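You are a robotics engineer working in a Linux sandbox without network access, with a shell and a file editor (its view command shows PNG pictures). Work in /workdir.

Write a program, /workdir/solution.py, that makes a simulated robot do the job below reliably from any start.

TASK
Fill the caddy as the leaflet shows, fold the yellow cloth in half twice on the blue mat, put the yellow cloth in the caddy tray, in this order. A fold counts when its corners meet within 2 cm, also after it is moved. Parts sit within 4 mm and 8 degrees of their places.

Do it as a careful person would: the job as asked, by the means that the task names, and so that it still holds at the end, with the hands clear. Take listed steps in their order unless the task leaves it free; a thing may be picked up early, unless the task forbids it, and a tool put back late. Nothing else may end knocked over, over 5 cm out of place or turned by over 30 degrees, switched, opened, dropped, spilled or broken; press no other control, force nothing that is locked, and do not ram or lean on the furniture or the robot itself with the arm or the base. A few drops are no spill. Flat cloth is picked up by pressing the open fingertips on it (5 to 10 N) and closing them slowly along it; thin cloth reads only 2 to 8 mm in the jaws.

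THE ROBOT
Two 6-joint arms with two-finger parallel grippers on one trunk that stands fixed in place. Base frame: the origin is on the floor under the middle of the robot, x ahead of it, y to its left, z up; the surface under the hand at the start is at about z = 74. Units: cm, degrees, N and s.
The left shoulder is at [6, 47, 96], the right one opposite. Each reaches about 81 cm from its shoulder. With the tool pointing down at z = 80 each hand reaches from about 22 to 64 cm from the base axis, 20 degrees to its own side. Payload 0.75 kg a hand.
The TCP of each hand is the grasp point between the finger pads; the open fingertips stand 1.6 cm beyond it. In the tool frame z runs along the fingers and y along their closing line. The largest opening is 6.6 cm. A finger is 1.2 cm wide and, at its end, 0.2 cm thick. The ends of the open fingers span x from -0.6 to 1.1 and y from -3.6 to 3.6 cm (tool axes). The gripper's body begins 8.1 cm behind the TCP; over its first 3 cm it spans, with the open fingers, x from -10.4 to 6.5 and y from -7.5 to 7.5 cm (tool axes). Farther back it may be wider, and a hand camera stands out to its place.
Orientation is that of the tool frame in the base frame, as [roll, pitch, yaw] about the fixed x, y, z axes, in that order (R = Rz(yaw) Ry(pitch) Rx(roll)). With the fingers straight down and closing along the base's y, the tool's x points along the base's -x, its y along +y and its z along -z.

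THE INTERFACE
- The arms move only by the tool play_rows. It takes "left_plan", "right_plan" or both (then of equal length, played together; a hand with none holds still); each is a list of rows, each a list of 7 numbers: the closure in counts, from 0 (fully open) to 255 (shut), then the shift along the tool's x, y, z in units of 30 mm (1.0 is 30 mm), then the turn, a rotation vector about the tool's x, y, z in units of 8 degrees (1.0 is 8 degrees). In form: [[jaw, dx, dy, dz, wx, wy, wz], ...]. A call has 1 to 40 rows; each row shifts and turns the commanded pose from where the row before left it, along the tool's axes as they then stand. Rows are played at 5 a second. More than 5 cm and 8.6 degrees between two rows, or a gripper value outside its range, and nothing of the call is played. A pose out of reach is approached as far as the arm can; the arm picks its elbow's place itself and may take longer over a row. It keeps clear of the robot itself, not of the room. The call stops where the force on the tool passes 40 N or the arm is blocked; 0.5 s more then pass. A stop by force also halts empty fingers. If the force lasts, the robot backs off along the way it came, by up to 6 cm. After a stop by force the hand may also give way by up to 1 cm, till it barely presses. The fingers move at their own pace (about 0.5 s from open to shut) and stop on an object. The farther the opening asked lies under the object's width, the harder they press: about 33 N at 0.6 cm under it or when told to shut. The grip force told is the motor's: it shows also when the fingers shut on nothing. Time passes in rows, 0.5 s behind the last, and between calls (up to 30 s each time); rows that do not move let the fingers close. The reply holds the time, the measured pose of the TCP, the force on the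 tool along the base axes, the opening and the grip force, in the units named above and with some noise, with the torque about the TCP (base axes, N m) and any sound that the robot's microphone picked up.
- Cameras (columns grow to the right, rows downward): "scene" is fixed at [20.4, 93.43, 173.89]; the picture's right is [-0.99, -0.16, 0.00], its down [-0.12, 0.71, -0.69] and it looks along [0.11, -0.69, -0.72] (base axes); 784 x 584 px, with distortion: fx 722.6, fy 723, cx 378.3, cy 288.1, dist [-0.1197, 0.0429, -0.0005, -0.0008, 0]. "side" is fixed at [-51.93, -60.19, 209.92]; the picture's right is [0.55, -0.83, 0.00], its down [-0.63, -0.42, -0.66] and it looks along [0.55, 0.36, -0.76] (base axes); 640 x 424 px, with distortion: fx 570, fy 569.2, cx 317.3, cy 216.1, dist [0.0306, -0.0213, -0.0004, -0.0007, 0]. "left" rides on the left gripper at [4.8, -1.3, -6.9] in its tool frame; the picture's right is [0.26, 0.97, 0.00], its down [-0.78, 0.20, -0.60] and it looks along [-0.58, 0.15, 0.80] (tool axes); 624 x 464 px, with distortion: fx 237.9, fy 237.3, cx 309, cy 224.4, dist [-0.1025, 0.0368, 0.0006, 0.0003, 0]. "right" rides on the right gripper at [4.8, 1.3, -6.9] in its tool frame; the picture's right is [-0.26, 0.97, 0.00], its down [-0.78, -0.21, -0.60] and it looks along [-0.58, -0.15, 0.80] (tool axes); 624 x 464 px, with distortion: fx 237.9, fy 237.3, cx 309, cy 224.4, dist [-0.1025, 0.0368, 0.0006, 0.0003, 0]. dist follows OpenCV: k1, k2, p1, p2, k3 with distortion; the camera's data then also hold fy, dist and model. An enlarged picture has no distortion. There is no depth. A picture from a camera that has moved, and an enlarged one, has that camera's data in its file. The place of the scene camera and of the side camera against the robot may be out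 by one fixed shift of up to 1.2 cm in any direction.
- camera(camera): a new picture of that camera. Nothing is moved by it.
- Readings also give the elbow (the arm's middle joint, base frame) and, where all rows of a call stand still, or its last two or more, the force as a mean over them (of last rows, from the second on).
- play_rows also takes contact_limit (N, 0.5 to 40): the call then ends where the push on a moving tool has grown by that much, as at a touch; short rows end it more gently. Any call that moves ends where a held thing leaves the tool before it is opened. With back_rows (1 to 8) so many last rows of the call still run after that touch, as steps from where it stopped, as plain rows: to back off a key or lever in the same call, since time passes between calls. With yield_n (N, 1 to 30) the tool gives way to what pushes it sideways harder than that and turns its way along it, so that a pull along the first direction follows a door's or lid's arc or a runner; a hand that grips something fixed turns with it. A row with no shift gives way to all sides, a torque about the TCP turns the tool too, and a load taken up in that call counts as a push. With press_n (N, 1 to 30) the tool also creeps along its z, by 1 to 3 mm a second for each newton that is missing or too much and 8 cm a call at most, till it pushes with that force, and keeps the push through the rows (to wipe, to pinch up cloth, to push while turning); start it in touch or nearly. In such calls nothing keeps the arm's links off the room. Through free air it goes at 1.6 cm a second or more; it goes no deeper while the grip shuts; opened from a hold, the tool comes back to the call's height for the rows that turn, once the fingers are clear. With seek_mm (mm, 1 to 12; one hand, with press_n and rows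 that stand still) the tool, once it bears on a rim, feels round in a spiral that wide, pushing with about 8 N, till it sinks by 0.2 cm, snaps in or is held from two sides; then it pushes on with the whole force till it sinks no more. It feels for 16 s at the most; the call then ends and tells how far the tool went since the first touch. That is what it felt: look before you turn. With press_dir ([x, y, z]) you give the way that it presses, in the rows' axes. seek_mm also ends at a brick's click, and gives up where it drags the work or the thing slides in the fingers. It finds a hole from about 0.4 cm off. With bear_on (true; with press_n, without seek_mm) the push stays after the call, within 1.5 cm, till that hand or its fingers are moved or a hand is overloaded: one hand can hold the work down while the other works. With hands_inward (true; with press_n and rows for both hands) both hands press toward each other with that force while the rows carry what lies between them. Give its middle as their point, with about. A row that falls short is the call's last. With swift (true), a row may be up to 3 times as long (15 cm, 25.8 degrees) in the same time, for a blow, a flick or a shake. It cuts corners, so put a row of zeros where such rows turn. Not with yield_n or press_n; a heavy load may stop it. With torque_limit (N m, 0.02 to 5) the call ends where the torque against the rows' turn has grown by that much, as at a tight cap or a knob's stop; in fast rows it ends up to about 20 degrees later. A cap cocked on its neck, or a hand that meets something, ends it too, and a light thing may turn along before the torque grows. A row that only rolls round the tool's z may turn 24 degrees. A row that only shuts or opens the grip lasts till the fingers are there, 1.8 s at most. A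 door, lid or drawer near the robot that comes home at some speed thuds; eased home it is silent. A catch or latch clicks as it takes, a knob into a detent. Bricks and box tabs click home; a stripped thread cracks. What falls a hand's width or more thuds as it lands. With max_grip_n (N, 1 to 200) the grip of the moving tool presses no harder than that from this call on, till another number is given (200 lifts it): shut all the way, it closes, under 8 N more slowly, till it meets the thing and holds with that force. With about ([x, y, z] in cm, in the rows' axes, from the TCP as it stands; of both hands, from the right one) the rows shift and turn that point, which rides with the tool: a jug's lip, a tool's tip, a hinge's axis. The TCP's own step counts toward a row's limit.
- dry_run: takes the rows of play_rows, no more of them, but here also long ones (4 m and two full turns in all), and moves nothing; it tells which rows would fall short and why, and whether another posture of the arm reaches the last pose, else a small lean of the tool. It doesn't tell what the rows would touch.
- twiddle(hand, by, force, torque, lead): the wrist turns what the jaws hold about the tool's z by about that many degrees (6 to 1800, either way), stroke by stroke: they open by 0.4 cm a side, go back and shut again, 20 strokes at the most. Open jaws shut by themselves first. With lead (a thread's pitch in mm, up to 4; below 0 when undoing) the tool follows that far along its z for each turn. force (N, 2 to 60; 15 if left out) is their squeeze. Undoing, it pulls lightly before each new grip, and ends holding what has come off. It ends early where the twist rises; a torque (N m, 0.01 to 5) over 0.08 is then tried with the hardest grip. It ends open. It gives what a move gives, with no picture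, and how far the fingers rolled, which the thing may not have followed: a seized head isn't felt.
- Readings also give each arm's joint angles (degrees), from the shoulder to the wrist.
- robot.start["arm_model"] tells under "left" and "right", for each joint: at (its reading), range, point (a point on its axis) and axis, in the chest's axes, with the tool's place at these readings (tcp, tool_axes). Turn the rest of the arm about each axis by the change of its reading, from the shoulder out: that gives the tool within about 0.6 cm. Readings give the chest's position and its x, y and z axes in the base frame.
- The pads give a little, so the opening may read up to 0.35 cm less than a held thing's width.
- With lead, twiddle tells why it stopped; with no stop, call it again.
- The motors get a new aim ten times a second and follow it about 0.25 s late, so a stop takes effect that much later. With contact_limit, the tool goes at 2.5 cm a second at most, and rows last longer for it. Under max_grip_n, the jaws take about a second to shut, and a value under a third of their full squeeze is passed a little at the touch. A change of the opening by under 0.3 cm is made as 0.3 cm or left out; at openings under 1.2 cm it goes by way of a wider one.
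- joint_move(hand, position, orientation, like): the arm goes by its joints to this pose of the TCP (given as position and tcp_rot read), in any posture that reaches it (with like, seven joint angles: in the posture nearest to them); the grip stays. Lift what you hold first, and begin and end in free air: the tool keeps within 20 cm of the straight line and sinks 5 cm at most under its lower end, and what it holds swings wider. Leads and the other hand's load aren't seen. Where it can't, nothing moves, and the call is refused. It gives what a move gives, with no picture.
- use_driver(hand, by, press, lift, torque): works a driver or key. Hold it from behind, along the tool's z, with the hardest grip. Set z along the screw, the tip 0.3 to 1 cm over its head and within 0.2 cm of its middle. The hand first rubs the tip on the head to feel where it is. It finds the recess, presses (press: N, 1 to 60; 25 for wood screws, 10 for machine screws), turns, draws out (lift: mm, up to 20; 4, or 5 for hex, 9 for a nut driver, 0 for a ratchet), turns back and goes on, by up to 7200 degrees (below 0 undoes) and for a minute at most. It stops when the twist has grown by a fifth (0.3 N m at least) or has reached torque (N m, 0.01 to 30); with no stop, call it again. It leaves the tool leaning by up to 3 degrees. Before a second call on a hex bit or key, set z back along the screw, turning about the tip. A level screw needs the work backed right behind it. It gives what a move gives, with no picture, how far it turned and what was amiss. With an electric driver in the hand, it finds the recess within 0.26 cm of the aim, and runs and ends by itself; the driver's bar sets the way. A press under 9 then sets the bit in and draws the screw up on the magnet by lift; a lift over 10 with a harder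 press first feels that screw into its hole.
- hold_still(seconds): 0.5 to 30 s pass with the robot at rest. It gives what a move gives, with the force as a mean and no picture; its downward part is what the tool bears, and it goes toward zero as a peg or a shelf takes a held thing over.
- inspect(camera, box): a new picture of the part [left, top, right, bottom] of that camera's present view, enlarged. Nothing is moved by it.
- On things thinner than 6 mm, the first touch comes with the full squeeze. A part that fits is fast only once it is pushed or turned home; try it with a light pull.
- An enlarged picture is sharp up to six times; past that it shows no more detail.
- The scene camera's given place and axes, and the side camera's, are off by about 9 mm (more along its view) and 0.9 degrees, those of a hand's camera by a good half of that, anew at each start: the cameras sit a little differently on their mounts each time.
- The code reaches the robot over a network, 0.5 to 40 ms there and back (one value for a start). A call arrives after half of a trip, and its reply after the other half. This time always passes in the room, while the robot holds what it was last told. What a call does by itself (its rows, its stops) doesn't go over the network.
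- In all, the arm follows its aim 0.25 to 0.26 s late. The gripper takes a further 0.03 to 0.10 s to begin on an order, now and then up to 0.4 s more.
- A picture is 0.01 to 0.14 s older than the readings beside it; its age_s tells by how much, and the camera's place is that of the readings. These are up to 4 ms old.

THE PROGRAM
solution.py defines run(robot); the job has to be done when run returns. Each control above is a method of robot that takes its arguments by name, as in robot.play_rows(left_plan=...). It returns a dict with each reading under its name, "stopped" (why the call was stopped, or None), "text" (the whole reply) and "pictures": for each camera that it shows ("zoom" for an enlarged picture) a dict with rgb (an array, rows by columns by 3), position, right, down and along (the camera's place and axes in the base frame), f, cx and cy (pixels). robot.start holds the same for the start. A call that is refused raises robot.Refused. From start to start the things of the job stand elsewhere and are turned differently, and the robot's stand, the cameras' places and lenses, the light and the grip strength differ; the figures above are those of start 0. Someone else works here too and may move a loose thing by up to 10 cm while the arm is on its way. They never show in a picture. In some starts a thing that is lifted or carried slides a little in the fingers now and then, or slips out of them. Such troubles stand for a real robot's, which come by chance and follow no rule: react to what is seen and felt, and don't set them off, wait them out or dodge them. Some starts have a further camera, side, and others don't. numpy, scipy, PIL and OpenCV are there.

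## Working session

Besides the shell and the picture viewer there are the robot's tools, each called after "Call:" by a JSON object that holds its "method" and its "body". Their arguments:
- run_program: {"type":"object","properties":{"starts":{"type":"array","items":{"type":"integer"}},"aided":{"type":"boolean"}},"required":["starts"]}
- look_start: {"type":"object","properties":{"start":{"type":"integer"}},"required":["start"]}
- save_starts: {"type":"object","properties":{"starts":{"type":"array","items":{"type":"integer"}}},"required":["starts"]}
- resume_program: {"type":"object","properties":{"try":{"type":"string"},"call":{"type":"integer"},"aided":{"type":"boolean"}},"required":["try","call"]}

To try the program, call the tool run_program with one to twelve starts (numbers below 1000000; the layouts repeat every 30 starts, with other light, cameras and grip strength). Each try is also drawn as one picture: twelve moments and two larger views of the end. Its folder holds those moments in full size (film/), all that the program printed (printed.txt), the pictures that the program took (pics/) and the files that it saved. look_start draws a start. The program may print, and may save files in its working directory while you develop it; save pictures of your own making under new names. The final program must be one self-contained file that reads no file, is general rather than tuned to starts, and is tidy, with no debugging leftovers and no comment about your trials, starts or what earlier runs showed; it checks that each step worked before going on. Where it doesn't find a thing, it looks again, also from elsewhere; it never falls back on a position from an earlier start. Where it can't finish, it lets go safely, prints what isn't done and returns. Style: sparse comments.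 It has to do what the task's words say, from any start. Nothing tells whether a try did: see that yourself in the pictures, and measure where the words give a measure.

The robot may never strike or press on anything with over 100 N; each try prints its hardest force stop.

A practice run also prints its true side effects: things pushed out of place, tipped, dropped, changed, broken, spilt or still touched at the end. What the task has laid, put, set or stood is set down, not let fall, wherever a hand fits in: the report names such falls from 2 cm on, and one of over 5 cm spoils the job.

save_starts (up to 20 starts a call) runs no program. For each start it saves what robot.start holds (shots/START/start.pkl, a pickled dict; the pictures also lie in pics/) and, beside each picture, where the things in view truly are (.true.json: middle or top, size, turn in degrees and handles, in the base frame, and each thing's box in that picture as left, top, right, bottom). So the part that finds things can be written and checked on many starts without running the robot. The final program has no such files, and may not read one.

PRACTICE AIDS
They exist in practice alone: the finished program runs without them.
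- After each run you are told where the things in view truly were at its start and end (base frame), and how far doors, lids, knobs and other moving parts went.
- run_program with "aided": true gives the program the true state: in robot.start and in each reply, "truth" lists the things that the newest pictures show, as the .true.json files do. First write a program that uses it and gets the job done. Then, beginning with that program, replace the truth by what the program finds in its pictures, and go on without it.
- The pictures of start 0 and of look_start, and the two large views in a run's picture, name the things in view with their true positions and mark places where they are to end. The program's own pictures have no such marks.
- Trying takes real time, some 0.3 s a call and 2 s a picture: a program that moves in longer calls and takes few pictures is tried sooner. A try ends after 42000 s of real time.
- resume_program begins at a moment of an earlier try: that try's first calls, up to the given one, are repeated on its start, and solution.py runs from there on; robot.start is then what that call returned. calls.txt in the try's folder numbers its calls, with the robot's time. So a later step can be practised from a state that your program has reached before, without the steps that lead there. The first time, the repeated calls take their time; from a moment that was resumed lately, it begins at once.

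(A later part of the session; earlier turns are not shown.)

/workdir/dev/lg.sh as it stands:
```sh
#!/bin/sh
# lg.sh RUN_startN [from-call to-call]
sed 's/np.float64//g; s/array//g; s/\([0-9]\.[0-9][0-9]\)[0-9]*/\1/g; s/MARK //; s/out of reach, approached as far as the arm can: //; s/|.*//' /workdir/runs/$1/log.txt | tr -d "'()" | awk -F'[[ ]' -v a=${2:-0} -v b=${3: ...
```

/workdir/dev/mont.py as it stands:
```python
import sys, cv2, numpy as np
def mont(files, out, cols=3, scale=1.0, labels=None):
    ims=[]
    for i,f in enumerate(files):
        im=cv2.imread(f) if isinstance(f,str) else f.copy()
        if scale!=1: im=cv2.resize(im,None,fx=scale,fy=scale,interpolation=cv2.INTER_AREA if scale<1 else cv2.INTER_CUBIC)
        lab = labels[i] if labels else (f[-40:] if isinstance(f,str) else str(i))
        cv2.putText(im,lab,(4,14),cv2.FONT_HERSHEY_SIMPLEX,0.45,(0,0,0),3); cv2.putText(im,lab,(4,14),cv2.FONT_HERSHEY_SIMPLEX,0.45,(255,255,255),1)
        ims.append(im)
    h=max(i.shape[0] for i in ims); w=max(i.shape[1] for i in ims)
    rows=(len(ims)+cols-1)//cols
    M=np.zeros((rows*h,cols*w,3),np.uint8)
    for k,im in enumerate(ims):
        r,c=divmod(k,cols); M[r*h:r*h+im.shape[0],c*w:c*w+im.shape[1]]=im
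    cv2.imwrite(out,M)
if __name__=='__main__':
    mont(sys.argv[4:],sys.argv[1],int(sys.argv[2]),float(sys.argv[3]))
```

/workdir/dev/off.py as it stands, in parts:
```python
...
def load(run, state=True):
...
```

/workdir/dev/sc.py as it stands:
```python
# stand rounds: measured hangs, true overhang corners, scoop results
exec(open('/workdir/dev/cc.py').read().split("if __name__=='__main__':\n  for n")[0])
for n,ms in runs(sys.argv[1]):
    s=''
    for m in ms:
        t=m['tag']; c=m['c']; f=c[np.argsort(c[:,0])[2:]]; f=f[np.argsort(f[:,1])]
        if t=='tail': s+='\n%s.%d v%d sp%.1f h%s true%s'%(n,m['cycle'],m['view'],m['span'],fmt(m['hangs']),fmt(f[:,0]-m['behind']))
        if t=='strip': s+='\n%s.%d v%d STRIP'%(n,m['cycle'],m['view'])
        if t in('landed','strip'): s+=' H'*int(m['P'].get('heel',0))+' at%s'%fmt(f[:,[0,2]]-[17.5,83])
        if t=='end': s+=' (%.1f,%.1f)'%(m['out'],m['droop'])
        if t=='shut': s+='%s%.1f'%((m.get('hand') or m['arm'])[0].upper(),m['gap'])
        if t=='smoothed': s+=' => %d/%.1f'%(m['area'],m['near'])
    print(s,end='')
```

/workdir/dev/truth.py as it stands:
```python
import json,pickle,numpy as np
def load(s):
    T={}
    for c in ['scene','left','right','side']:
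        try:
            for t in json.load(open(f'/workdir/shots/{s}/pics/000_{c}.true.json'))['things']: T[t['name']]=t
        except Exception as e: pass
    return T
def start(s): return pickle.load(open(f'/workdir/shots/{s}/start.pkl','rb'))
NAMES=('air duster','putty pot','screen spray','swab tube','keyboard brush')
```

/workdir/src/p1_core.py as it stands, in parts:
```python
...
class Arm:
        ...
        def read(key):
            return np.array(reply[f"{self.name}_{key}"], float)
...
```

```bash
cd /workdir && cp -r src /tmp/src_ctx25 && dev/lg.sh 138_start173 | cut -c1-230 | sed -n '/swab/,$p' | head -50
```

```text
[156 232 338] identify 6.60 6.60 {item: swab tube, kind: S, place: [ 23.58, -13.59,  74.  ,   0.  ,   0.  ,   1.  ], true: [ 23.8, -13.3,  78. ,   0. ]}
[156 232 338] plan 6.60 6.60 {item: swab tube, hand: right, tilt: 4, room: 0.76, steepest: 60}
[162 242 347] carry 6.60 2.53 {lift: 10, detour: 0, 0}
[172 256 365] dipped 6.60 2.53 {trace: [[ 0.28, -0.23,  0.21],
[172 256 365] seated 6.60 2.53 {trace: [], dtype=float64}
[181 264 377] dipped 6.60 2.55 {trace: [[ 0.65,  0.05, -0.22],
[187 273 391] seated 6.60 2.55 {trace: [[-0.77,  0.34, -0.94],
[195 284 404] overview 6.60 6.57 {fits: 3, moved: [0.08, 2.72, 1.73]}
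[195 284 405] identify 6.60 6.57 {item: swab tube, kind: S, place: [ 58.38, -28.58,  74.4 ,   0.  ,   0.  ,   1.  ], true: [ 60.1, -25.3,  78.3,  90. ]}
[195 284 405] plan 6.60 6.57 {item: swab tube, hand: right, tilt: 12, room: 0.74, steepest: 60}
[201 294 414] trouble 6.60 0.00 {why: the swab tube is not firmly in the hand, gap: 0.}
[209 305 425] overview 6.60 6.60 {fits: 3, moved: [-0.04,  0.01,  0.1 ]}
[209 305 426] identify 6.60 6.60 {item: swab tube, kind: S, place: [ 67.42, -15.22,  74.  ,   0.  ,   0.  ,   1.  ], true: [ 95.9, -22. ,  75.4,  90. ]}
[209 305 429] plan 6.60 6.60 {item: swab tube, hand: right, tilt: 28, room: -0.17, steepest: 60}
[215 317 439] trouble 6.60 0.00 {why: the swab tube is not firmly in the hand, gap: 0.}
[217 320 443] STOP play_rows stopped in row 3 right hand: the force on the tool passed its limit at 40 N the readings are from after the stop; the commanded pose is now t
[217 320 443] TEXT right joints allow a turn about the tools z of: [170.0, -170.0] 
[223 328 451] overview 6.60 6.60 {fits: 2, moved: [-0.01,  0.07, -0.14]}
[223 328 452] identify 6.60 6.60 {item: swab tube, kind: S, place: [66.48, -4.66, 74.  ,  0.  ,  0.  ,  1.  ], true: [ 95.9, -22. ,  75.4,  90. ]}
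[227 335 459] FILLED
[229 340 463] brink 6.60 6.60 {x: -0.35, step: np.float324.14}
[231 343 467] brink 6.60 6.60 {x: -0.39, step: np.float325.24}
[243 362 497] pressed 3.49 6.60 {aim: [[49.21,  2.33]]}
[245 367 524] pinched 0.32 6.60 {opening: 3.5, gap: [3.2]}
[252 380 575] length 0.32 6.60 {length: 33.14}
[259 389 608] tip 0.32 6.60 {tip: [31.67,  3.79, 97.95]}
[263 395 627] caught 0.32 0.15 {gap: 1.5}
[272 411 687] length 6.60 0.13 {length: 34.09}
[279 418 710] tip 6.60 0.13 {tip: [42.05, -1.78, 95.53]}
[282 423 725] caught 0.16 0.13 {gap: 1.6}
[290 445 805] trail 6.60 0.11 {spot: [43.34, 19.31], wide: 9.15, far: 23.94}
[294 453 829] pressed 2.82 0.11 {aim: [[43.34, 19.31]]}
[296 457 842] pinched 0.26 0.11 {opening: 2.8, gap: [2.6]}
[298 460 852] paged 0.26 0.11 {}
[304 475 897] stretched 0.26 0.12 {before: 26.82, span: 27.52}
[309 482 924] tail 0.26 0.12 {hangs: [27.0, 26.0], span: 26.14, behind: [-9.75, -9.37]}
[312 490 947] landed 0.26 0.12 {}
[319 500 976] end 0.26 6.57 {y: -11.95, out: 1.70, droop: 1.90, slant: 30, shift: 0.11}
[323 508 997] shut 0.26 0.16 {gap: 1.6, hand: right}
[330 518 1025] end 6.58 0.16 {y: 17.45, out: 2.15, droop: 1.29, slant: 15, shift: np.int640}
[335 528 1049] shut 0.18 0.16 {gap: 1.79, hand: left}
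[337 532 1064] up 0.18 0.16 {}
[340 538 1084] stretched 0.18 0.16 {before: 25.77, span: 26.10}
[345 545 1115] tail 0.18 0.16 {hangs: [27.20, 27.4], span: 24.79, behind: [-9.62, -9.68]}
[348 553 1141] landed 0.18 0.16 {}
[355 563 1171] end 0.18 6.55 {y: -12.54, out: 1.55, droop: 2.04, slant: 30, shift: 0.11}
[359 571 1193] shut 0.18 0.18 {gap: 1.79, hand: right}
[366 582 1224] end 6.60 0.18 {y: 16.64, out: 2.00, droop: 1.90, slant: 15, shift: np.int640}
[370 590 1252] shut 0.20 0.18 {gap: 2.0, hand: left}
[372 594 1270] up 0.20 0.16 {}
```

```bash
cd /workdir && python3 dev/sc.py 138 | cut -c1-220 | head -70; cat dev/hook.py | head -80
```

```text
131.1 v97 sp25.5 h[21.2,25.2] true[18.5,25.0] H at[[1.0,-0.1],[2.2,-2.1]] (1.7,1.3)R2.0 (1.7,2.5)L2.0
131.1 v106 sp25.0 h[28.4,23.8] true[28.0,24.6] H at[[2.0,-2.1],[0.9,-4.0]] (1.6,3.2)R2.0 (1.0,4.2)L2.3
131.1 v115 sp26.0 h[17.0,25.8] true[26.6,25.0] => 98/0.7
131.1 v126 STRIP H at[[1.8,-0.2],[2.3,-0.7]] (2.3,1.2)R2.5 (2.6,1.2)L2.5
132.1 v104 sp22.8 h[23.8,24.8] true[22.0,23.3] H at[[1.7,-1.5],[1.9,-0.2]] (2.2,2.2)R1.8 (2.8,1.5)L2.0
132.1 v113 sp24.7 h[27.6,25.6] true[26.7,23.9] at[[1.9,-1.2],[1.6,-1.8]] (1.9,2.2)R2.0 (2.3,1.9)L1.8
132.1 v122 sp24.9 h[27.4,26.4] true[26.6,24.2] => 100/0.6
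132.1 v129 STRIP at[[2.6,-1.5],[2.7,-1.7]] (2.8,1.9)R2.5 (3.2,1.2)L2.5
132.2 v182 sp22.3 h[22.2,27.2] true[21.1,27.3] at[[2.4,-1.1],[1.4,-2.7]] (2.9,2.0)R2.3 (2.9,2.2)L2.0
132.2 v191 sp22.6 h[25.4,25.8] true[23.7,24.5] at[[0.0,-2.6],[2.1,-0.8]] (2.6,2.2)R1.8 (2.9,1.5)L1.6
132.2 v200 sp22.2 h[27.6,27.2] true[26.2,25.6] H at[[2.3,-1.1],[1.8,-1.4]] (2.9,1.8)R2.3 (2.9,1.2)L2.0
132.2 v209 sp22.1 h[26.2,25.8] true[24.6,24.1] H at[[0.1,-2.4],[2.2,-0.6]] (2.8,1.9)R1.8 (2.9,1.5)L2.0
132.2 v218 sp22.0 h[27.8,25.8] true[26.3,23.8] H at[[2.3,0.2],[1.9,-1.5]] (2.9,1.2)R2.3 (2.8,1.3)L2.0
132.2 v227 sp21.7 h[27.6,26.0] true[25.9,24.0] H at[[1.6,-1.5],[2.3,-0.5]] (2.9,1.6)R2.0 (2.9,1.3)L1.8
132.2 v236 sp22.6 h[28.0,25.8] true[27.1,23.7] H at[[2.0,0.1],[1.9,-1.6]] (2.6,0.7)R2.0 (3.1,1.3)L1.8
135.1 v86 sp25.3 h[25.6,24.8] true[26.2,24.5] at[[1.9,-1.9],[1.5,-0.3]] (0.4,2.2)R1.9 (1.3,1.2)L1.8
135.1 v95 sp25.6 h[27.4,25.8] true[27.9,27.2] H at[[0.9,-2.5],[1.2,-3.5]] (0.1,2.5)R0.0 (-0.1,2.8)R2.2 (0.2,3.5)L2.3
135.1 v106 sp15.4 h[26.4,26.2] true[27.6,25.8] at[[1.0,-2.5],[1.6,-0.6]] (0.4,2.3)R1.8 (1.4,0.7)L1.8
135.1 v115 sp24.1 h[26.8,26.4] true[28.0,27.4] => 97/0.7
135.1 v122 STRIP at[[2.1,-0.4],[2.0,-0.9]] (1.6,0.5) (1.6,0.4)R2.5 (1.9,0.0)L2.8
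139.1 v107 sp22.3 h[24.0,24.4] true[23.8,24.2] at[[1.9,-1.8],[1.6,-0.6]] (1.0,2.2)R1.9 (1.4,1.8)L1.9
139.1 v116 sp24.8 h[28.0,27.2] true[28.1,26.9] at[[2.2,-0.5],[1.6,-2.3]] (1.4,1.6)R1.9 (0.2,2.8)L1.7
139.1 v125 sp25.3 h[27.6,28.6] true[27.5,28.6] at[[1.7,-2.0],[2.0,-1.6]] (0.8,2.2)R1.9 (1.4,2.0)L10.2
139.1 v134 sp24.6 h[27.4,27.6] true[27.4,27.5] => 98/0.7
139.1 v140 STRIP at[[2.5,-0.8],[2.5,-1.3]] (1.4,1.8)R9.9 (2.3,1.3)L2.6
140.1 v89 sp21.7 h[21.8,24.6] true[19.4,24.5] at[[0.5,0.2],[1.8,-0.9]] (1.1,0.4)R0.0 (1.3,0.4)R1.6 (1.9,1.6)L1.8
140.1 v100 sp24.7 h[28.6,27.4] true[28.5,26.8] at[[1.9,-1.4],[1.2,-2.1]] (1.6,2.0)R1.8 (1.3,2.2)L1.8
140.1 v109 sp24.8 h[27.6,27.4] true[26.8,26.7] => 97/1.3
140.1 v120 STRIP at[[2.8,-1.4],[2.6,-1.5]] (1.6,2.2)R2.8 (2.5,1.6)L2.2
141.1 v94 sp25.3 h[25.8,24.4] true[24.5,23.4] H at[[0.5,-1.3],[2.1,-0.9]] (1.4,2.3)R1.9 (2.2,1.8)L1.6
141.1 v103 sp24.6 h[27.4,26.6] true[26.7,26.4] at[[1.8,-1.1],[0.6,-2.6]] (1.7,2.2)R1.9 (0.8,2.8)L2.6
141.1 v112 sp24.7 h[28.4,26.6] true[27.6,24.9] H at[[0.5,-1.8],[1.8,-0.1]] (1.4,2.7)R1.9 (2.3,0.7)L1.9
141.1 v121 sp25.0 h[27.6,26.6] true[27.0,26.3] => 99/1.1
141.1 v132 STRIP H at[[2.5,0.3],[2.7,-1.1]] (2.5,1.6)R2.6 (2.5,0.0)L2.6
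148.3 v168 sp22.0 h[21.8,25.4] true[17.6,25.1] H at[[-0.1,0.4],[1.6,-2.1]] (1.6,0.2)R0.0 (2.5,1.3)R1.8 (2.3,2.0)L1.8
148.3 v179 sp25.3 h[27.2,27.2] true[25.8,26.3] at[[2.5,-0.7],[2.0,-1.5]] (2.3,2.0)R1.5 (2.0,2.0)L1.8
148.3 v188 sp25.2 h[25.8,23.8] true[24.6,26.2] H at[[2.1,-1.0],[1.4,-5.2]] (2.5,2.2)R2.0 (1.3,5.8)L2.2
148.3 v197 sp26.2 h[27.0,25.6] true[25.6,24.7] => 99/0.7
148.3 v204 STRIP H at[[2.3,-1.8],[1.2,-1.8]] (2.5,1.9)R1.7 (2.9,1.2)L2.1
149.1 v86 sp26.0 h[26.2,27.0] true[24.9,26.7] H at[[2.0,0.1],[1.6,-2.1]] (1.9,1.2)R1.9 (2.0,2.2)L1.9
149.1 v95 sp25.1 h[27.6,27.0] true[27.0,26.8] at[[1.9,-1.3],[0.2,-2.4]] (1.9,2.0)R1.9 (1.0,2.7)L1.9
149.1 v104 sp24.8 h[24.8,27.4] true[27.2,26.8] => 95/3.4
149.1 v111 sp24.3 h[25.6,24.2] true[25.5,23.9] at[[1.7,-1.9],[1.0,-2.3]] (1.0,2.5)R0.0 (1.0,2.5)R7.4 (0.8,2.7)L9.6
149.1 v122 sp25.5 h[27.6,27.4] true[27.4,26.8] => 96/2.2
149.1 v141 sp23.2 h[25.0,25.8] true[23.8,25.2] at[[1.7,-0.4],[1.4,-1.3]] (2.0,0.2)R1.4 (2.3,1.0)L1.2
149.1 v150 sp24.1 h[27.6,28.2] true[27.7,28.1] H at[[0.3,-3.3],[2.3,-1.9]] (1.4,3.7)R2.2 (2.0,3.0)L1.9
149.1 v159 sp25.4 h[26.0,27.0] true[26.2,26.7] => 97/1.8
149.1 v170 sp23.1 h[24.8,25.4] true[23.6,25.2] H at[[1.7,-0.2],[0.0,-2.2]] (2.0,1.0)R1.4 (2.0,1.9)L2.4
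149.1 v179 sp24.0 h[27.2,27.2] true[27.6,26.9] => 98/1.5
149.1 v193 STRIP H at[[2.5,-0.2],[3.8,-1.5]] (3.1,2.2)R2.4 (3.1,0.8)L1.7
150.1 v85 sp25.5 h[25.0,24.6] true[24.2,23.3] H at[[1.6,-2.1],[1.7,-1.0]] (1.7,2.5)R1.7 (2.2,1.8)L1.7
150.1 v94 sp24.2 h[25.2,27.4] true[24.8,26.7] H at[[1.0,-2.4],[1.8,-1.6]] (1.3,3.0)R1.7 (2.2,1.8)L2.0
150.1 v103 sp24.0 h[27.4,27.4] true[26.3,26.5] => 98/0.7
150.1 v108 STRIP H at[[2.7,-0.2],[2.2,-0.9]] (2.5,1.3)R2.6 (3.2,1.0)L2.6
150.2 v156 sp21.4 h[21.0,24.8] true[18.3,24.2] H at[[0.8,-0.1],[2.1,-1.3]] (2.0,1.3)R1.7 (2.2,1.9)L1.7
150.2 v165 sp24.3 h[27.6,27.2] true[26.1,26.0] H at[[2.2,-0.4],[1.5,-1.8]] (2.5,1.6)R2.0 (1.9,1.9)L2.6
150.2 v174 sp23.9 h[25.6,26.8] true[25.0,25.8] => 97/0.9
150.2 v185 STRIP H at[[2.5,-0.5],[2.8,-0.7]] (2.3,1.9)R2.3 (2.8,1.5)L2.3
154.1 v94 sp22.6 h[17.0,21.0] true[16.1,18.5]
154.2 v116 sp24.6 h[25.2,27.4] true[24.6,27.0] at[[1.8,-0.7],[2.0,-1.0]] (1.7,2.0)R8.2 (1.9,1.9)L2.1
154.2 v125 sp25.6 h[28.2,26.0] true[28.9,23.3] H at[[1.8,-2.6],[1.7,0.4]] (1.0,2.7)R7.8 (2.2,1.8)L0.0 (2.2,3.0)L1.9
158.1 v115 sp25.1 h[26.8,26.0] true[25.7,25.3] H at[[0.1,-1.7],[2.2,-0.8]] (1.6,2.3)R1.9 (2.2,1.6)L1.9
158.1 v124 sp25.3 h[27.6,25.8] true[27.3,24.7] H at[[1.5,-1.1],[1.0,-2.3]] (2.0,1.6)R1.6 (1.6,2.2)L1.6
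158.1 v133 sp24.9 h[26.0,26.0] true[25.3,25.2] => 89/3.5
158.1 v142 sp23.5 h[27.2,23.4] true[26.8,21.5] at[[0.9,-1.6],[1.3,0.0]] (2.0,1.8)R2.1 (1.9,0.5)L1.8
158.1 v151 sp25.7 h[26.2,27.2] true[25.5,26.8] => 88/3.5
158.1 v163 sp23.9 h[24.6,25.6] true[23.7,25.3] H at[[1.6,-1.9],[2.0,-1.3]] (1.7,2.0)R1.9 (2.0,1.9)L2.0
158.1 v172 sp24.9 h[26.2,26.8] true[24.9,26.6] => 98/1.5
158.1 v179 STRIP H at[[2.6,0.5],[2.2,0.2]] (2.8,0.2)R2.4 (2.8,0.4)L2.3

import pickle, time
np.set_printoptions(precision=2, suppress=True, linewidth=200)
LOG = dict(views=[], ev=[]); T0 = time.time(); TRUTH = {}; LAST = {}; NCALL = [0]; NOW = [0]
def note_(*a):
    with open('log.txt', 'a') as f: print('[%d %.0f %.0f]' % (NCALL[0], NOW[0], time.time() - T0), *a, file=f)
def dump(): pickle.dump(LOG, open('log.pkl', 'wb'))
class Spy:
    def __init__(s, robot):
        s.r = robot; s.start = robot.start; s.Refused = robot.Refused; s.take(robot.start)
        LOG['start'] = {k: v for k, v in robot.start.items() if k != 'pictures'}
    def take(s, r):
        LAST.update({a: b for a, b in r.items() if a.startswith(('left_', 'right_'))})
        NOW[0] = r.get('time', NOW[0]) or 0
        for t in r.get('truth') or []: TRUTH[t['name']] = dict(t, at=NCALL[0])
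    def __getattr__(s, k):
        def f(**kw):
            r = getattr(s.r, k)(**kw); NCALL[0] += 1; s.take(r)
            if r.get('stopped'): note_('STOP', k, r['stopped'])
            if k == 'play_rows':
                x = [l for l in r['text'].split('\n') if not l.startswith(('left_', 'right_', 'time', 'chest'))]
                if any(w in ' '.join(x) for w in ('short', 'not ', 'reach', 'limit')): note_('TEXT', ' | '.join(x)[:400])
            for name, pic in (r.get('pictures') or {}).items():
                LOG['views'].append(dict(call=NCALL[0], cam=kw.get('camera'), pic={a: b for a, b in pic.items() if a != 'rgb'},
                    reply=dict(LAST, truth=r.get('truth'))))
            return r
        return f
def shot(robot, tag, cam='scene'):
    robot.camera(camera=cam); t = TRUTH['yellow cloth']; LOG['views'][-1]['tag'] = tag
    note_('SHOT', tag, t['at'] == NCALL[0], t['own_corners'], t['lies_open'], t['top_z'], {k: v for k, v in t.items() if k not in ('name', 'centre', 'corners', 'top_z', 'own_corners', 'lies_open', 'box', 'at')})
ROBOT = []; LOG['marks'] = []; CYCLE = [0]; P = {}
def mark(tag, arm=None, **kw):
    if arm is not None: look(arm)
    t = TRUTH.get('yellow cloth') or {}
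    if arm is not None and t and t['at'] != NCALL[0] or tag in SHOTS: ROBOT[0].camera(camera='scene'); t = TRUTH.get('yellow cloth') or {}
    LOG['views'][-1]['tag'] = '%d %s' % (CYCLE[0], tag)
    LOG['marks'].append(dict(kw, tag=tag, cycle=CYCLE[0], call=NCALL[0], t=NOW[0], view=len(LOG['views']) - 1, P=dict(P), arm=arm and arm.name,
        c=np.array(t.get('own_corners', np.zeros((4, 3)))), open=t.get('lies_open'), top=t.get('top_z'), fresh=t.get('at') == NCALL[0],
        **{a.name: dict(tool=a.tool, gap=float(a.gap), force=a.force) for a in ROBOT[1:]}))
    note_('MARK', tag, *['%.2f' % a.gap for a in ROBOT[1:]], kw)
SHOTS = set()
def where(item):
    t = TRUTH.get(item.name) or {}
    return np.r_[t.get('centre', [0, 0, 0]), t.get('tilt', 0)]
ZOOMS = []
def zoom(point, radius, cam='scene', tag=''):
    p = ROBOT[0].start['pictures'].get(cam) if 'pictures' in ROBOT[0].start else None
    p = p or LOG.setdefault('cam' + cam, None) or ROBOT[0].camera(camera=cam)['pictures'][cam]; LOG['cam' + cam] = {k: v for k, v in p.items() if k != 'rgb'}
    d = np.subtract(point, p['position']); w = d @ p['along']; u, v, r = p['cx'] + p['f'] * (d @ p['right']) / w, p['cy'] + p['f'] * (d @ p['down']) / w, p['f'] * radius / w
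    im = ROBOT[0].inspect(camera=cam, box=[int(u - r), int(v - r), int(u + r), int(v + r)])['pictures']['zoom']['rgb']
    ZOOMS.append(cv2.putText(cv2.resize(np.ascontiguousarray(im[..., ::-1]), (400, 400), interpolation=cv2.INTER_AREA), tag, (4, 16), 0, .5, (255, 255, 255)))
    z = ZOOMS + [0 * ZOOMS[0]] * (-len(ZOOMS) % 3); cv2.imwrite('zooms.png', np.vstack([np.hstack(z[i:i + 3]) for i in range(0, len(z), 3)]))
    mark('zoom', None, at=tag)
```

```bash
cd /workdir && ls runs | tail -3; d=$(ls -d runs/*138_start173*); ls $d | head; awk '/^\[156 /,/^\[195 /' $d/log.txt 2>/dev/null | cut -c1-200 | head -60 || true; cat dev/lg.sh; cat dev/vw.py
```

```text
138_start154
138_start158
138_start173
calls.txt
film
film.png
log.pkl
log.txt
pics
printed.txt
solution.py
[156 232 337] MARK overview 6.60 6.60 {'fits': 3, 'moved': array([-0.04, -0.06, -0.1 ])}
[156 232 338] MARK identify 6.60 6.60 {'item': 'swab tube', 'kind': 'S', 'place': array([ 23.58, -13.59,  74.  ,   0.  ,   0.  ,   1.  ]), 'true': array([ 23.8, -13.3,  78. ,   0. ])}
[156 232 338] MARK plan 6.60 6.60 {'item': 'swab tube', 'hand': 'right', 'tilt': 4, 'room': 0.7633333333333333, 'steepest': 60}
[162 242 347] MARK carry 6.60 2.53 {'lift': 10, 'detour': (0, 0)}
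[172 256 365] MARK dipped 6.60 2.53 {'trace': array([[ 0.28, -0.23,  0.21],
       [-0.04,  0.24,  0.08],
       [ 0.05, -0.16,  0.08],
       [-0.06, -0.14,  0.07],
       [-0.73,  0.04,  0.13],
       [-0.87, -0.11,  0.16]]), 'true': array([ 61.2, -27.2,  81.2,  11. ])}
[172 256 365] MARK seated 6.60 2.53 {'trace': array([], dtype=float64)}
[181 264 377] MARK dipped 6.60 2.55 {'trace': array([[ 0.65,  0.05, -0.22],
       [ 0.32,  0.23, -0.32],
       [ 0.28,  0.33, -0.33],
       [-0.18,  0.26, -0.57],
       [-0.23,  0.25, -0.57],
       [-0.49,  0.3 , -0.72]]), 'true': array([ 60.8, -26.6,  80.4,  23. ])}
[187 273 391] MARK seated 6.60 2.55 {'trace': array([[-0.77,  0.34, -0.94],
       [-1.2 ,  0.06, -1.35],
       [-0.79,  0.06, -1.75],
       [-0.39, -0.13, -1.87],
       [ 0.04, -0.3 , -1.95],
       [ 0.08, -0.48, -2.4 ]])}
[195 284 404] MARK overview 6.60 6.57 {'fits': 3, 'moved': array([0.08, 2.72, 1.73])}
#!/bin/sh
# lg.sh RUN_startN [from-call to-call]
sed 's/np.float64//g; s/array//g; s/\([0-9]\.[0-9][0-9]\)[0-9]*/\1/g; s/MARK //; s/out of reach, approached as far as the arm can: //; s/|.*//' /workdir/runs/$1/log.txt | tr -d "'()" | awk -F'[[ ]' -v a=${2:-0} -v b=${3:-99999} '/^\[/ && $2>=a && $2<=b' | cut -c1-${W:-170}
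exec(open('/workdir/dev/off.py').read())
# vw.py RUN ids cols [mask colour]: views with true cloth corners
D=load(sys.argv[1]+('' if '_' in sys.argv[1] else '*')); ids=[int(i) for i in sys.argv[2].split(',')]; cols=int(sys.argv[3]); ims=[]
for i in ids:
    im=cv2.imread(D['files'][i]); l=D['views'][i]
    if l['cam'] in D['arms']:
        v=D['view'](i)
        if len(sys.argv)>4: cv2.drawContours(im,cv2.findContours(np.uint8(v.mask(sys.argv[4])),cv2.RETR_LIST,cv2.CHAIN_APPROX_NONE)[0],-1,(255,0,255),1)
        if 'yellow cloth' in v.truth: dots(im,v.project(np.array(v.truth['yellow cloth']['own_corners'])),(0,0,255),3)
    w=1200//cols; ims.append(cv2.resize(im,(w,w*3//4),interpolation=cv2.INTER_AREA))
mont(ims,'/workdir/view/a.png',cols,1,[str(i) for i in ids])
```

```bash
cd /workdir && cat dev/off.py | head -40; cat src/p4_items.py; ls runs | sed 's/_start.*//' | sort -n | uniq -c | awk '$1>=6' | tail -12
```

```text
import sys, glob, pickle, os
sys.path.insert(0,'/workdir/dev')
exec(''.join(open(f).read() for f in sorted(glob.glob('/workdir/src/p*.py'))))
from mont import mont
import truth as TR
np.set_printoptions(precision=2,suppress=True,linewidth=200)
class Rb: pass
def load(run, state=True):
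    run = sorted(glob.glob('/workdir/runs/'+run))[-1]
    D=pickle.load(open(run+'/log.pkl','rb')); rb=Rb(); rb.start=D['start']
    arms={n:Arm(rb,n) for n in ('left','right')}
    if state and 'state' in D: arms['left'].error=D['state']['L']; arms['right'].error=D['state']['R']
    if state and 'bal' in D.get('state',{}): arms['left'].balance,arms['right'].balance=D['state']['bal']
    fs=[f for f in sorted(glob.glob(run+'/pics/*.png'),key=lambda f:int(f.split('/')[-1].split('_')[0])) if '/000_' not in f][-len(D['views']):]
    def view(i):
        l=D['views'][i]; a=arms[l['cam']]; a.note(l['reply'])
        v=View(a,dict(l['pic'],rgb=cv2.imread(fs[i])[...,::-1].copy())); v.call=l['call']; v.truth={t['name']:t for t in l['reply'].get('truth') or []}; v.tool=a.tool; v.log=l; v.file=fs[i]
        return v
    D.update(arms=arms,view=view,n=len(D['views']),files=fs,run=run)
    return D
def bgr(v): return cv2.imread(v.file)
def dots(im,px,col=(0,0,255),r=1,k=1):
    for p in np.reshape(px,(-1,2)):
        if np.abs(p).max()<5000: cv2.circle(im,(int((p[0]*k+(k-1)/2)*16),int((p[1]*k+(k-1)/2)*16)),int(r*16),col,-1,cv2.LINE_AA,4)
def top(D,i,centre,half=22,cell=.07,z=74.35):
    l=D['views'][i]; sp=grid((0,0),half,cell); sp=np.stack([centre[0]-sp[...,1],centre[1]-sp[...,0]],-1)
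    if l['cam'] in D['arms']: v=D['view'](i); cam=v.frame
    else: v=View(D['arms']['left'],dict(l['pic'],rgb=cv2.imread(D['files'][i]))); cam=v.reading
    im=np.uint8(sample(cv2.imread(D['files'][i]),v.project(at_height(sp,z),cam)))
    for t in l['reply'].get('truth') or []:
        if t['name']=='yellow cloth':
            for n,c in enumerate(t['own_corners']):
                p=(int((centre[1]-c[1]+half)/cell),int((centre[0]-c[0]+half)/cell)); cv2.circle(im,p,2,(0,0,255),-1); cv2.putText(im,str(n),p,0,.5,(0,0,255))
    return im
def marked(D,i):
    im=cv2.imread(D['files'][i])
    if D['views'][i]['cam'] in D['arms']:
        v=D['view'](i)
        if 'yellow cloth' in v.truth: dots(im,v.project(np.array(v.truth['yellow cloth']['own_corners'])),(0,0,255),2.5)
    return im

# ---------------------------------------------------------------- finding the items

Place = namedtuple("Place", "foot axis")
UP = np.array([0.0, 0.0, 1.0])


def standing_evidence(view, item, spots):
    """For each spot, how well the picture shows the item standing there, from 0 to 1."""
    camera = view.frame
    near = unit(camera[:2, 3] - spots[..., :2])
    aside = left_of(near)

    def around(image, radius, angles, z):
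        offsets = radius * heading(np.array(angles))
        return sample(image, view.project(
            np.array([spots + at_height(a * near + b * aside, z) for a, b in offsets]), camera))

    def stands_out(inner, angles, z):
        return np.clip(norm(around(shades, body + 0.7, angles, z) - inner) / 1.2 - 0.7, 0, 1).mean(0)

    body, waist, shades = item.width / 2, max(0.52 * item.shoulder, 3.6), np.sqrt(view.rgb)
    top = around(view.mask(item.cap), item.cap_width / 4, (0, 90, 180, 270), item.height).mean(0)
    top *= np.maximum(stands_out(around(shades, 0, (0,), item.height), range(80, 281, 40), item.height) ** 1.5,
                      0.6 * (item.cap == "brown"))
    label = np.sqrt(np.mean([around(view.mask(item.label), body, (-40, 0, 40), waist + dz)
                             for dz in (-0.6, 0.6)], (0, 1)))
    label *= stands_out(around(shades, body, (-40, 0, 40), waist).mean(0), (-90, 90), waist)
    ground = around(view.mask("wood") | view.mask("blue"), body + 1.2, (-100, -50, 0, 50, 100), 0).mean(0)
    from_above = norm(camera[:2, 3] - spots[:, :2]) < 0.2 * (camera[2, 3] - spots[:, 2])
    return (top * np.maximum(label, 0.7 * from_above * (item.cap != "brown"))
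            * np.where(spots[:, 2] > TABLE, 1, np.clip(0.35 + 1.5 * ground, 0, 1)))


def lying_evidence(view, item, middles, axis):
    """For each spot, how well the picture shows the item lying there along this axis, from 0 to 1."""
    camera = view.frame
    aside = unit(np.cross(axis, camera[:3, 3] - middles))

    def share(colour, heights, offsets):
        points = [middles + (z - item.height / 2) * axis + y * aside for z in heights for y in offsets]
        return sample(view.mask(colour), view.project(np.array(points), camera)).mean(0)

    radius, rungs = item.width / 2, item.shoulder * np.array([0.08, 0.22, 0.92, 0.42, 0.55, 0.74])
    inner = -0.5 * radius, 0, 0.5 * radius
    spill = (share(item.colour, rungs[1:4], (-radius - 0.7, radius + 0.7))
             + 0.5 * share(item.colour, (-1.5, item.height + 1.5), (0,)))
    return (share(item.colour, rungs[:3], inner) ** 2 * np.sqrt(share(item.label, rungs[3:], inner))
            * share(item.cap, (item.height - 0.4, item.height - 1.2), (0,)) * np.clip(1 - 1.5 * spill, 0, 1))


def outline_contrast(view, item, feet, axis):
    """For each foot, how sharply the colour changes across the outline that the item would have."""
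    camera = view.frame
    offset = camera[:3, 3] - feet.mean(0)
    aside = np.cross(axis, offset)
    axes = np.array([np.cross(unit(aside), axis), unit(aside), axis])
    body, cap = item.width / 2, item.cap_width / 2
    flank = np.degrees(np.arccos(min(body / norm(aside), 1)))
    marks = [(body, side * flank, z) for side in (-1, 1) for z in np.linspace(0.4 * axis[2], 1, 7) * item.shoulder]
    marks += [(r, a, z) for r, z in ((cap, item.height), (body, item.shoulder * axis[2]))
              for a in np.linspace(flank, 360 - flank, 14) + 180 * (not axis[2] and (offset @ axis < z) == (z > 0))]
    if axis[2] and item.cap == "brown":
        marks += [(r, a, z) for r, z in ((cap, item.shoulder), (body, 0)) for a in np.linspace(-flank, flank, 14)]
    radius, angle, z = np.transpose(marks)
    endwise = (np.arange(len(z)) >= 14) * (1 - axis[2])
    normals = at_height((1 - endwise)[:, None] * heading(angle), endwise * np.sign(z - 1))
    inner, outer = (np.sqrt(view.arm.balance * sample(view.raw, view.project(
        feet[:, None] + (at_height(radius[:, None] * heading(angle), z) + gap * normals) @ axes, camera)))
        for gap in np.array([-1, 1]) * norm(offset) / 200)
    shown = (inner.min(-1) > 0) & (outer.min(-1) > 0)
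    return np.sqrt(norm(inner - outer))[:, shown.all(0)].sum(1) / len(z)


def sharpness(views, item, place):
    return sum(outline_contrast(view, item, place.foot[None], place.axis)[0] for view in views)


def print_contrast(view, item, place):
    """How much the band where the label's title should be differs from the plain body."""
    aside = unit(np.cross(place.axis, view.frame[:3, 3] - place.foot))
    front = item.width / 2 * heading(np.arange(-55, 56, 5)) @ [np.cross(aside, place.axis), aside]
    heights = item.shoulder * np.array([0.12, 0.88, 0.61, 0.65, 0.69, 0.73])
    blue = sample(view.rgb[..., 2], view.project(place.foot + front + heights[:, None, None] * place.axis))
    return np.abs(blue[2:] - blue[:2].mean(0)).mean()


def best_place(views, item, evidence, feet, axes):
    """The place that the views agree on best, fitted to the item's outline, and how sure it is."""
    scores = np.sort(evidence, 0)[-2:].mean(0)
    likely = [i for i in np.argsort(scores)[-300:] if scores[i] >= 0.9 * scores.max()]
    best = max(likely, key=lambda i: sharpness(views, item, Place(feet[i], axes[i])))
    foot, axis = feet[best], axes[best]
    witnesses = [view for view, e in zip(views, evidence[:, best]) if e >= 0.6 * scores[best]]
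    feet, fits = at_height(grid(foot, 0.9, 0.06).reshape(-1, 2), foot[2]), []
    for turn in (0,) if axis[2] else range(-12, 13, 3):
        turned = rot([0, 0, turn]) @ axis
        moved = feet + item.height / 2 * (axis - turned)
        contrast = sum(outline_contrast(view, item, moved, turned) for view in witnesses)
        fits.append((contrast.max(), Place(moved[contrast.argmax()], turned)))
    return scores.max(), max(fits, key=first)[1]


def find_standing(views, item, spots):
    evidence = np.array([standing_evidence(view, item, spots) for view in views])
    return best_place(views, item, evidence, spots, 0 * spots + UP)


def find_lying(views, item, spots, yaws=range(0, 360, 12)):
    middles = spots + item.width / 2 * UP
    close = sum(sample(cv2.blur(np.float32(view.mask(item.colour)), (41, 41)), view.project(middles)) for view in views)
    middles, axes = middles[close >= min(close.max(), 0.1)], at_height(heading(np.array(yaws)), 0)
    evidence = np.array([np.concatenate([lying_evidence(view, item, middles, axis) for axis in axes]) for view in views])
    feet = (middles - item.height / 2 * axes[:, None]).reshape(-1, 3)
    sure, place = best_place(views, item, evidence, feet, axes.repeat(len(middles), 0))
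    ways = place, Place(place.foot + item.shoulder * place.axis, -place.axis)
    if item.cap_width == item.width:
        place = max(ways, key=lambda way: sum(print_contrast(view, item, way) for view in views))
    elif item.cap == "brown":
        place = max(ways, key=lambda way: sharpness(views, item, way))
    return sure, place
      6 008
      6 054
     12 057
     10 068
     12 090
     12 125
     12 132
     12 135
     12 136
     12 138
```

```bash
cd /workdir && cat > dev/st1.py <<'E'
exec(open('/workdir/dev/off.py').read())
# seat attempts: number of dips, true tilt at dip, result
from collections import Counter
C=Counter()
for r in sys.argv[1:]:
  for run in sorted(glob.glob('/workdir/runs/%s_start*'%r)):
    try: D=pickle.load(open(run+'/log.pkl','rb'))
    except Exception: continue
    M=D['marks']
    for i,m in enumerate(M):
        if m['tag']=='plan' and m.get('steepest')==60:
            dips=[];res=None;mv=None
            for n in M[i+1:]:
                if n['tag']=='dipped': dips.append(n)
                if n['tag']=='seated': dips[-1]['s']=n['trace']
                if n['tag']=='trouble': res='T:'+n['why'][-25:]
                if n['tag']=='overview' and mv is None: mv=n['moved']
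                if n['tag']=='identify': res=(res or '')+n['kind']; break
            C[m['item'],len(dips),res]+=1
            if dips and (len(dips)>1 or res!='W'):
                print(run.split('/')[-1],m['item'],m['hand'],m['tilt'],res,'moved',mv,[(len(d['trace']),d['trace'][-1].round(1).tolist(),int(d['true'][3]),len(d.get('s',[]))) for d in dips])
for k in sorted(C,key=str): print(k,C[k])
E
python3 dev/st1.py 125 132 135 136 138
```

```text
125_start89 putty pot right 28 W moved [-0.48 -0.48 -0.23] [(9, [-1.2, -0.8, 0.5], 9, 0), (8, [-0.8, 0.4, -0.9], 8, 4)]
125_start94 screen spray left 32 R moved [-0.04  0.31  0.99] [(8, [-1.1, 0.1, -0.8], 9, 4)]
125_start96 swab tube right 52 W moved [-0.46 -0.11 -1.04] [(7, [-0.9, 0.1, 0.2], 8, 0), (4, [-0.3, 0.4, -1.0], 10, 4)]
125_start98 keyboard brush right 12 R moved [ 0.06 -0.32 -0.31] [(6, [-0.5, 0.2, -1.0], 9, 4)]
125_start98 keyboard brush right 48 T:does not go into its wellL moved [0.76 0.16 0.13] [(9, [-0.8, -0.1, 0.0], 5, 0), (9, [-0.5, 0.4, -0.1], 1, 0), (9, [-0.3, -0.3, -0.2], 3, 0)]
132_start119 putty pot right 24 W moved [-0.3  -0.19 -0.03] [(8, [-0.9, -0.1, 0.1], 7, 0), (3, [-0.0, 0.3, -0.6], 7, 5)]
132_start120 keyboard brush right 12 R moved [-0.07 -0.31 -0.71] [(5, [-0.2, 0.1, -0.7], 9, 4)]
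132_start120 keyboard brush right 12 L moved [-0.19  4.46  1.63] [(9, [-0.7, 0.0, 2.5], 8, 0), (8, [-1.2, 0.4, 1.8], 27, 0), (1, [0.5, -0.2, -0.6], 82, 4)]
132_start120 keyboard brush right 48 L moved [-0.06  0.02  0.16] [(2, [-0.1, 0.3, -0.8], 23, 4)]
132_start120 keyboard brush right 56 R moved [-0.08 -0.13 -0.48] [(2, [-0.2, 0.1, -1.1], 9, 4)]
132_start120 keyboard brush right 12 T:does not go into its wellS moved [ 0.18 -0.29  2.19] [(9, [-0.7, -0.3, 2.5], 7, 0), (9, [-0.6, 0.2, 2.5], 8, 0), (9, [-0.7, -0.4, 2.5], 6, 0)]
132_start120 keyboard brush right 12 R moved [-0.01 -0.32 -0.77] [(4, [-0.2, 0.2, -0.9], 9, 4)]
132_start124 screen spray right 52 R moved [-0.15 -0.07 -0.14] [(3, [-0.1, -0.0, -0.7], 10, 5)]
132_start128 keyboard brush right 12 R moved [-0.15 -0.35 -0.66] [(4, [-0.0, 0.2, -0.6], 9, 5)]
132_start128 keyboard brush right 48 W moved [0.29 0.5  0.09] [(9, [-0.7, -0.1, 0.4], 15, 0), (8, [-0.7, 0.4, -0.6], 41, 7)]
135_start130 swab tube right 24 W moved [-0.1   0.29 -0.45] [(9, [-0.7, 0.0, 0.2], 13, 0), (8, [-0.8, 0.2, -0.5], 19, 7)]
135_start131 air duster right 52 W moved [-0.63 -0.09  1.38] [(6, [-0.7, -0.1, -0.6], 11, 1), (7, [-0.7, 0.3, -0.6], 12, 3)]
135_start134 putty pot right 24 W moved [-0.81 -0.47  0.76] [(9, [-0.6, 0.0, 0.3], 7, 0), (8, [-1.0, 0.6, -1.2], 7, 3)]
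135_start135 keyboard brush right 12 W moved [-0.22 -0.16 -1.34] [(9, [-0.7, -0.0, 0.2], 8, 0), (1, [0.5, 0.5, -1.3], 8, 2)]
135_start148 putty pot right 40 W moved [-0.84 -0.09  0.69] [(8, [-0.9, -0.0, -0.5], 9, 1), (8, [-1.0, 0.2, -0.7], 9, 3)]
135_start148 screen spray right 28 W moved [-0.64  0.28 -0.46] [(6, [-0.8, 0.1, -0.6], 9, 1), (8, [-1.0, 0.4, -1.3], 7, 3)]
135_start149 air duster left 28 T:does not go into its wellS moved [-0.69  0.43  2.09] [(9, [-1.1, 0.0, -0.2], 10, 0), (9, [-0.8, 0.2, -0.4], 10, 0), (9, [-0.7, -0.2, -0.2], 14, 0)]
136_start132 air duster right 52 T:does not go into its wellL moved [-0.63 -0.92  1.3 ] [(8, [-1.0, 0.0, -0.6], 10, 1), (9, [-0.9, 0.4, -0.4], 10, 1), (8, [-0.8, -0.4, -0.4], 12, 0)]
136_start135 swab tube right 4 W moved [-0.19 -0.18 -1.  ] [(7, [-0.9, -0.3, 0.3], 8, 0), (1, [0.2, 0.1, -0.8], 9, 3)]
136_start135 keyboard brush right 12 W moved [-0.24 -0.31 -1.51] [(9, [-0.8, -0.0, 0.1], 8, 0), (4, [0.0, 0.7, -1.2], 8, 4)]
136_start139 keyboard brush right 36 W moved [-0.52 -0.04 -1.3 ] [(9, [-0.9, -0.0, 0.2], 9, 0), (2, [0.2, 0.3, -0.9], 8, 3)]
136_start158 screen spray right 20 W moved [-0.86  0.12 -0.79] [(9, [-0.8, 0.0, 0.3], 8, 0), (6, [-0.6, 0.3, -0.9], 8, 4)]
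138_start132 screen spray right 40 T:does not go into its wellS moved [-0.01  0.01 -0.03] [(9, [-0.9, -0.1, 0.6], 11, 0), (9, [-0.3, 0.3, 0.5], 5, 0), (9, [-0.2, -0.1, 0.4], 0, 0)]
138_start148 screen spray right 20 W moved [-0.26 -0.84 -1.01] [(9, [-0.7, -0.0, 0.3], 7, 0), (9, [-0.3, 0.3, 0.1], 1, 0), (5, [-0.3, -0.4, -0.9], 1, 5)]
138_start158 putty pot right 32 W moved [-0.99 -0.33 -0.29] [(9, [-0.8, -0.0, 0.2], 9, 0), (9, [-0.4, 0.2, -0.1], 9, 3)]
138_start173 swab tube right 4 S moved [0.08 2.72 1.73] [(6, [-0.9, -0.1, 0.2], 11, 0), (6, [-0.5, 0.3, -0.7], 23, 6)]
('air duster', 0, 'T:is not firmly in the handS') 1
('air duster', 1, 'W') 53
('air duster', 2, 'W') 1
('air duster', 3, 'T:does not go into its wellL') 1
('air duster', 3, 'T:does not go into its wellS') 1
('keyboard brush', 0, 'T:is not firmly in the hand') 1
('keyboard brush', 0, 'T:is not firmly in the handL') 2
('keyboard brush', 1, 'L') 1
('keyboard brush', 1, 'R') 5
('keyboard brush', 1, 'W') 48
('keyboard brush', 2, 'W') 4
('keyboard brush', 3, 'L') 1
('keyboard brush', 3, 'T:does not go into its wellL') 1
('keyboard brush', 3, 'T:does not go into its wellS') 1
('putty pot', 0, 'T:is not firmly in the handL') 1
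('putty pot', 0, 'T:is not firmly in the handS') 2
('putty pot', 1, 'W') 49
('putty pot', 2, 'W') 5
('screen spray', 0, 'T:is no longer where it wasS') 1
('screen spray', 0, 'T:is no longer where it wasW') 1
('screen spray', 0, 'T:is not firmly in the handS') 2
('screen spray', 0, 'T:is not firmly in the handW') 1
('screen spray', 1, 'R') 2
('screen spray', 1, 'W') 49
('screen spray', 2, 'W') 2
('screen spray', 3, 'T:does not go into its wellS') 1
('screen spray', 3, 'W') 1
('swab tube', 0, 'T:is not firmly in the handS') 2
('swab tube', 1, 'W') 50
('swab tube', 2, 'S') 1
('swab tube', 2, 'W') 3
```

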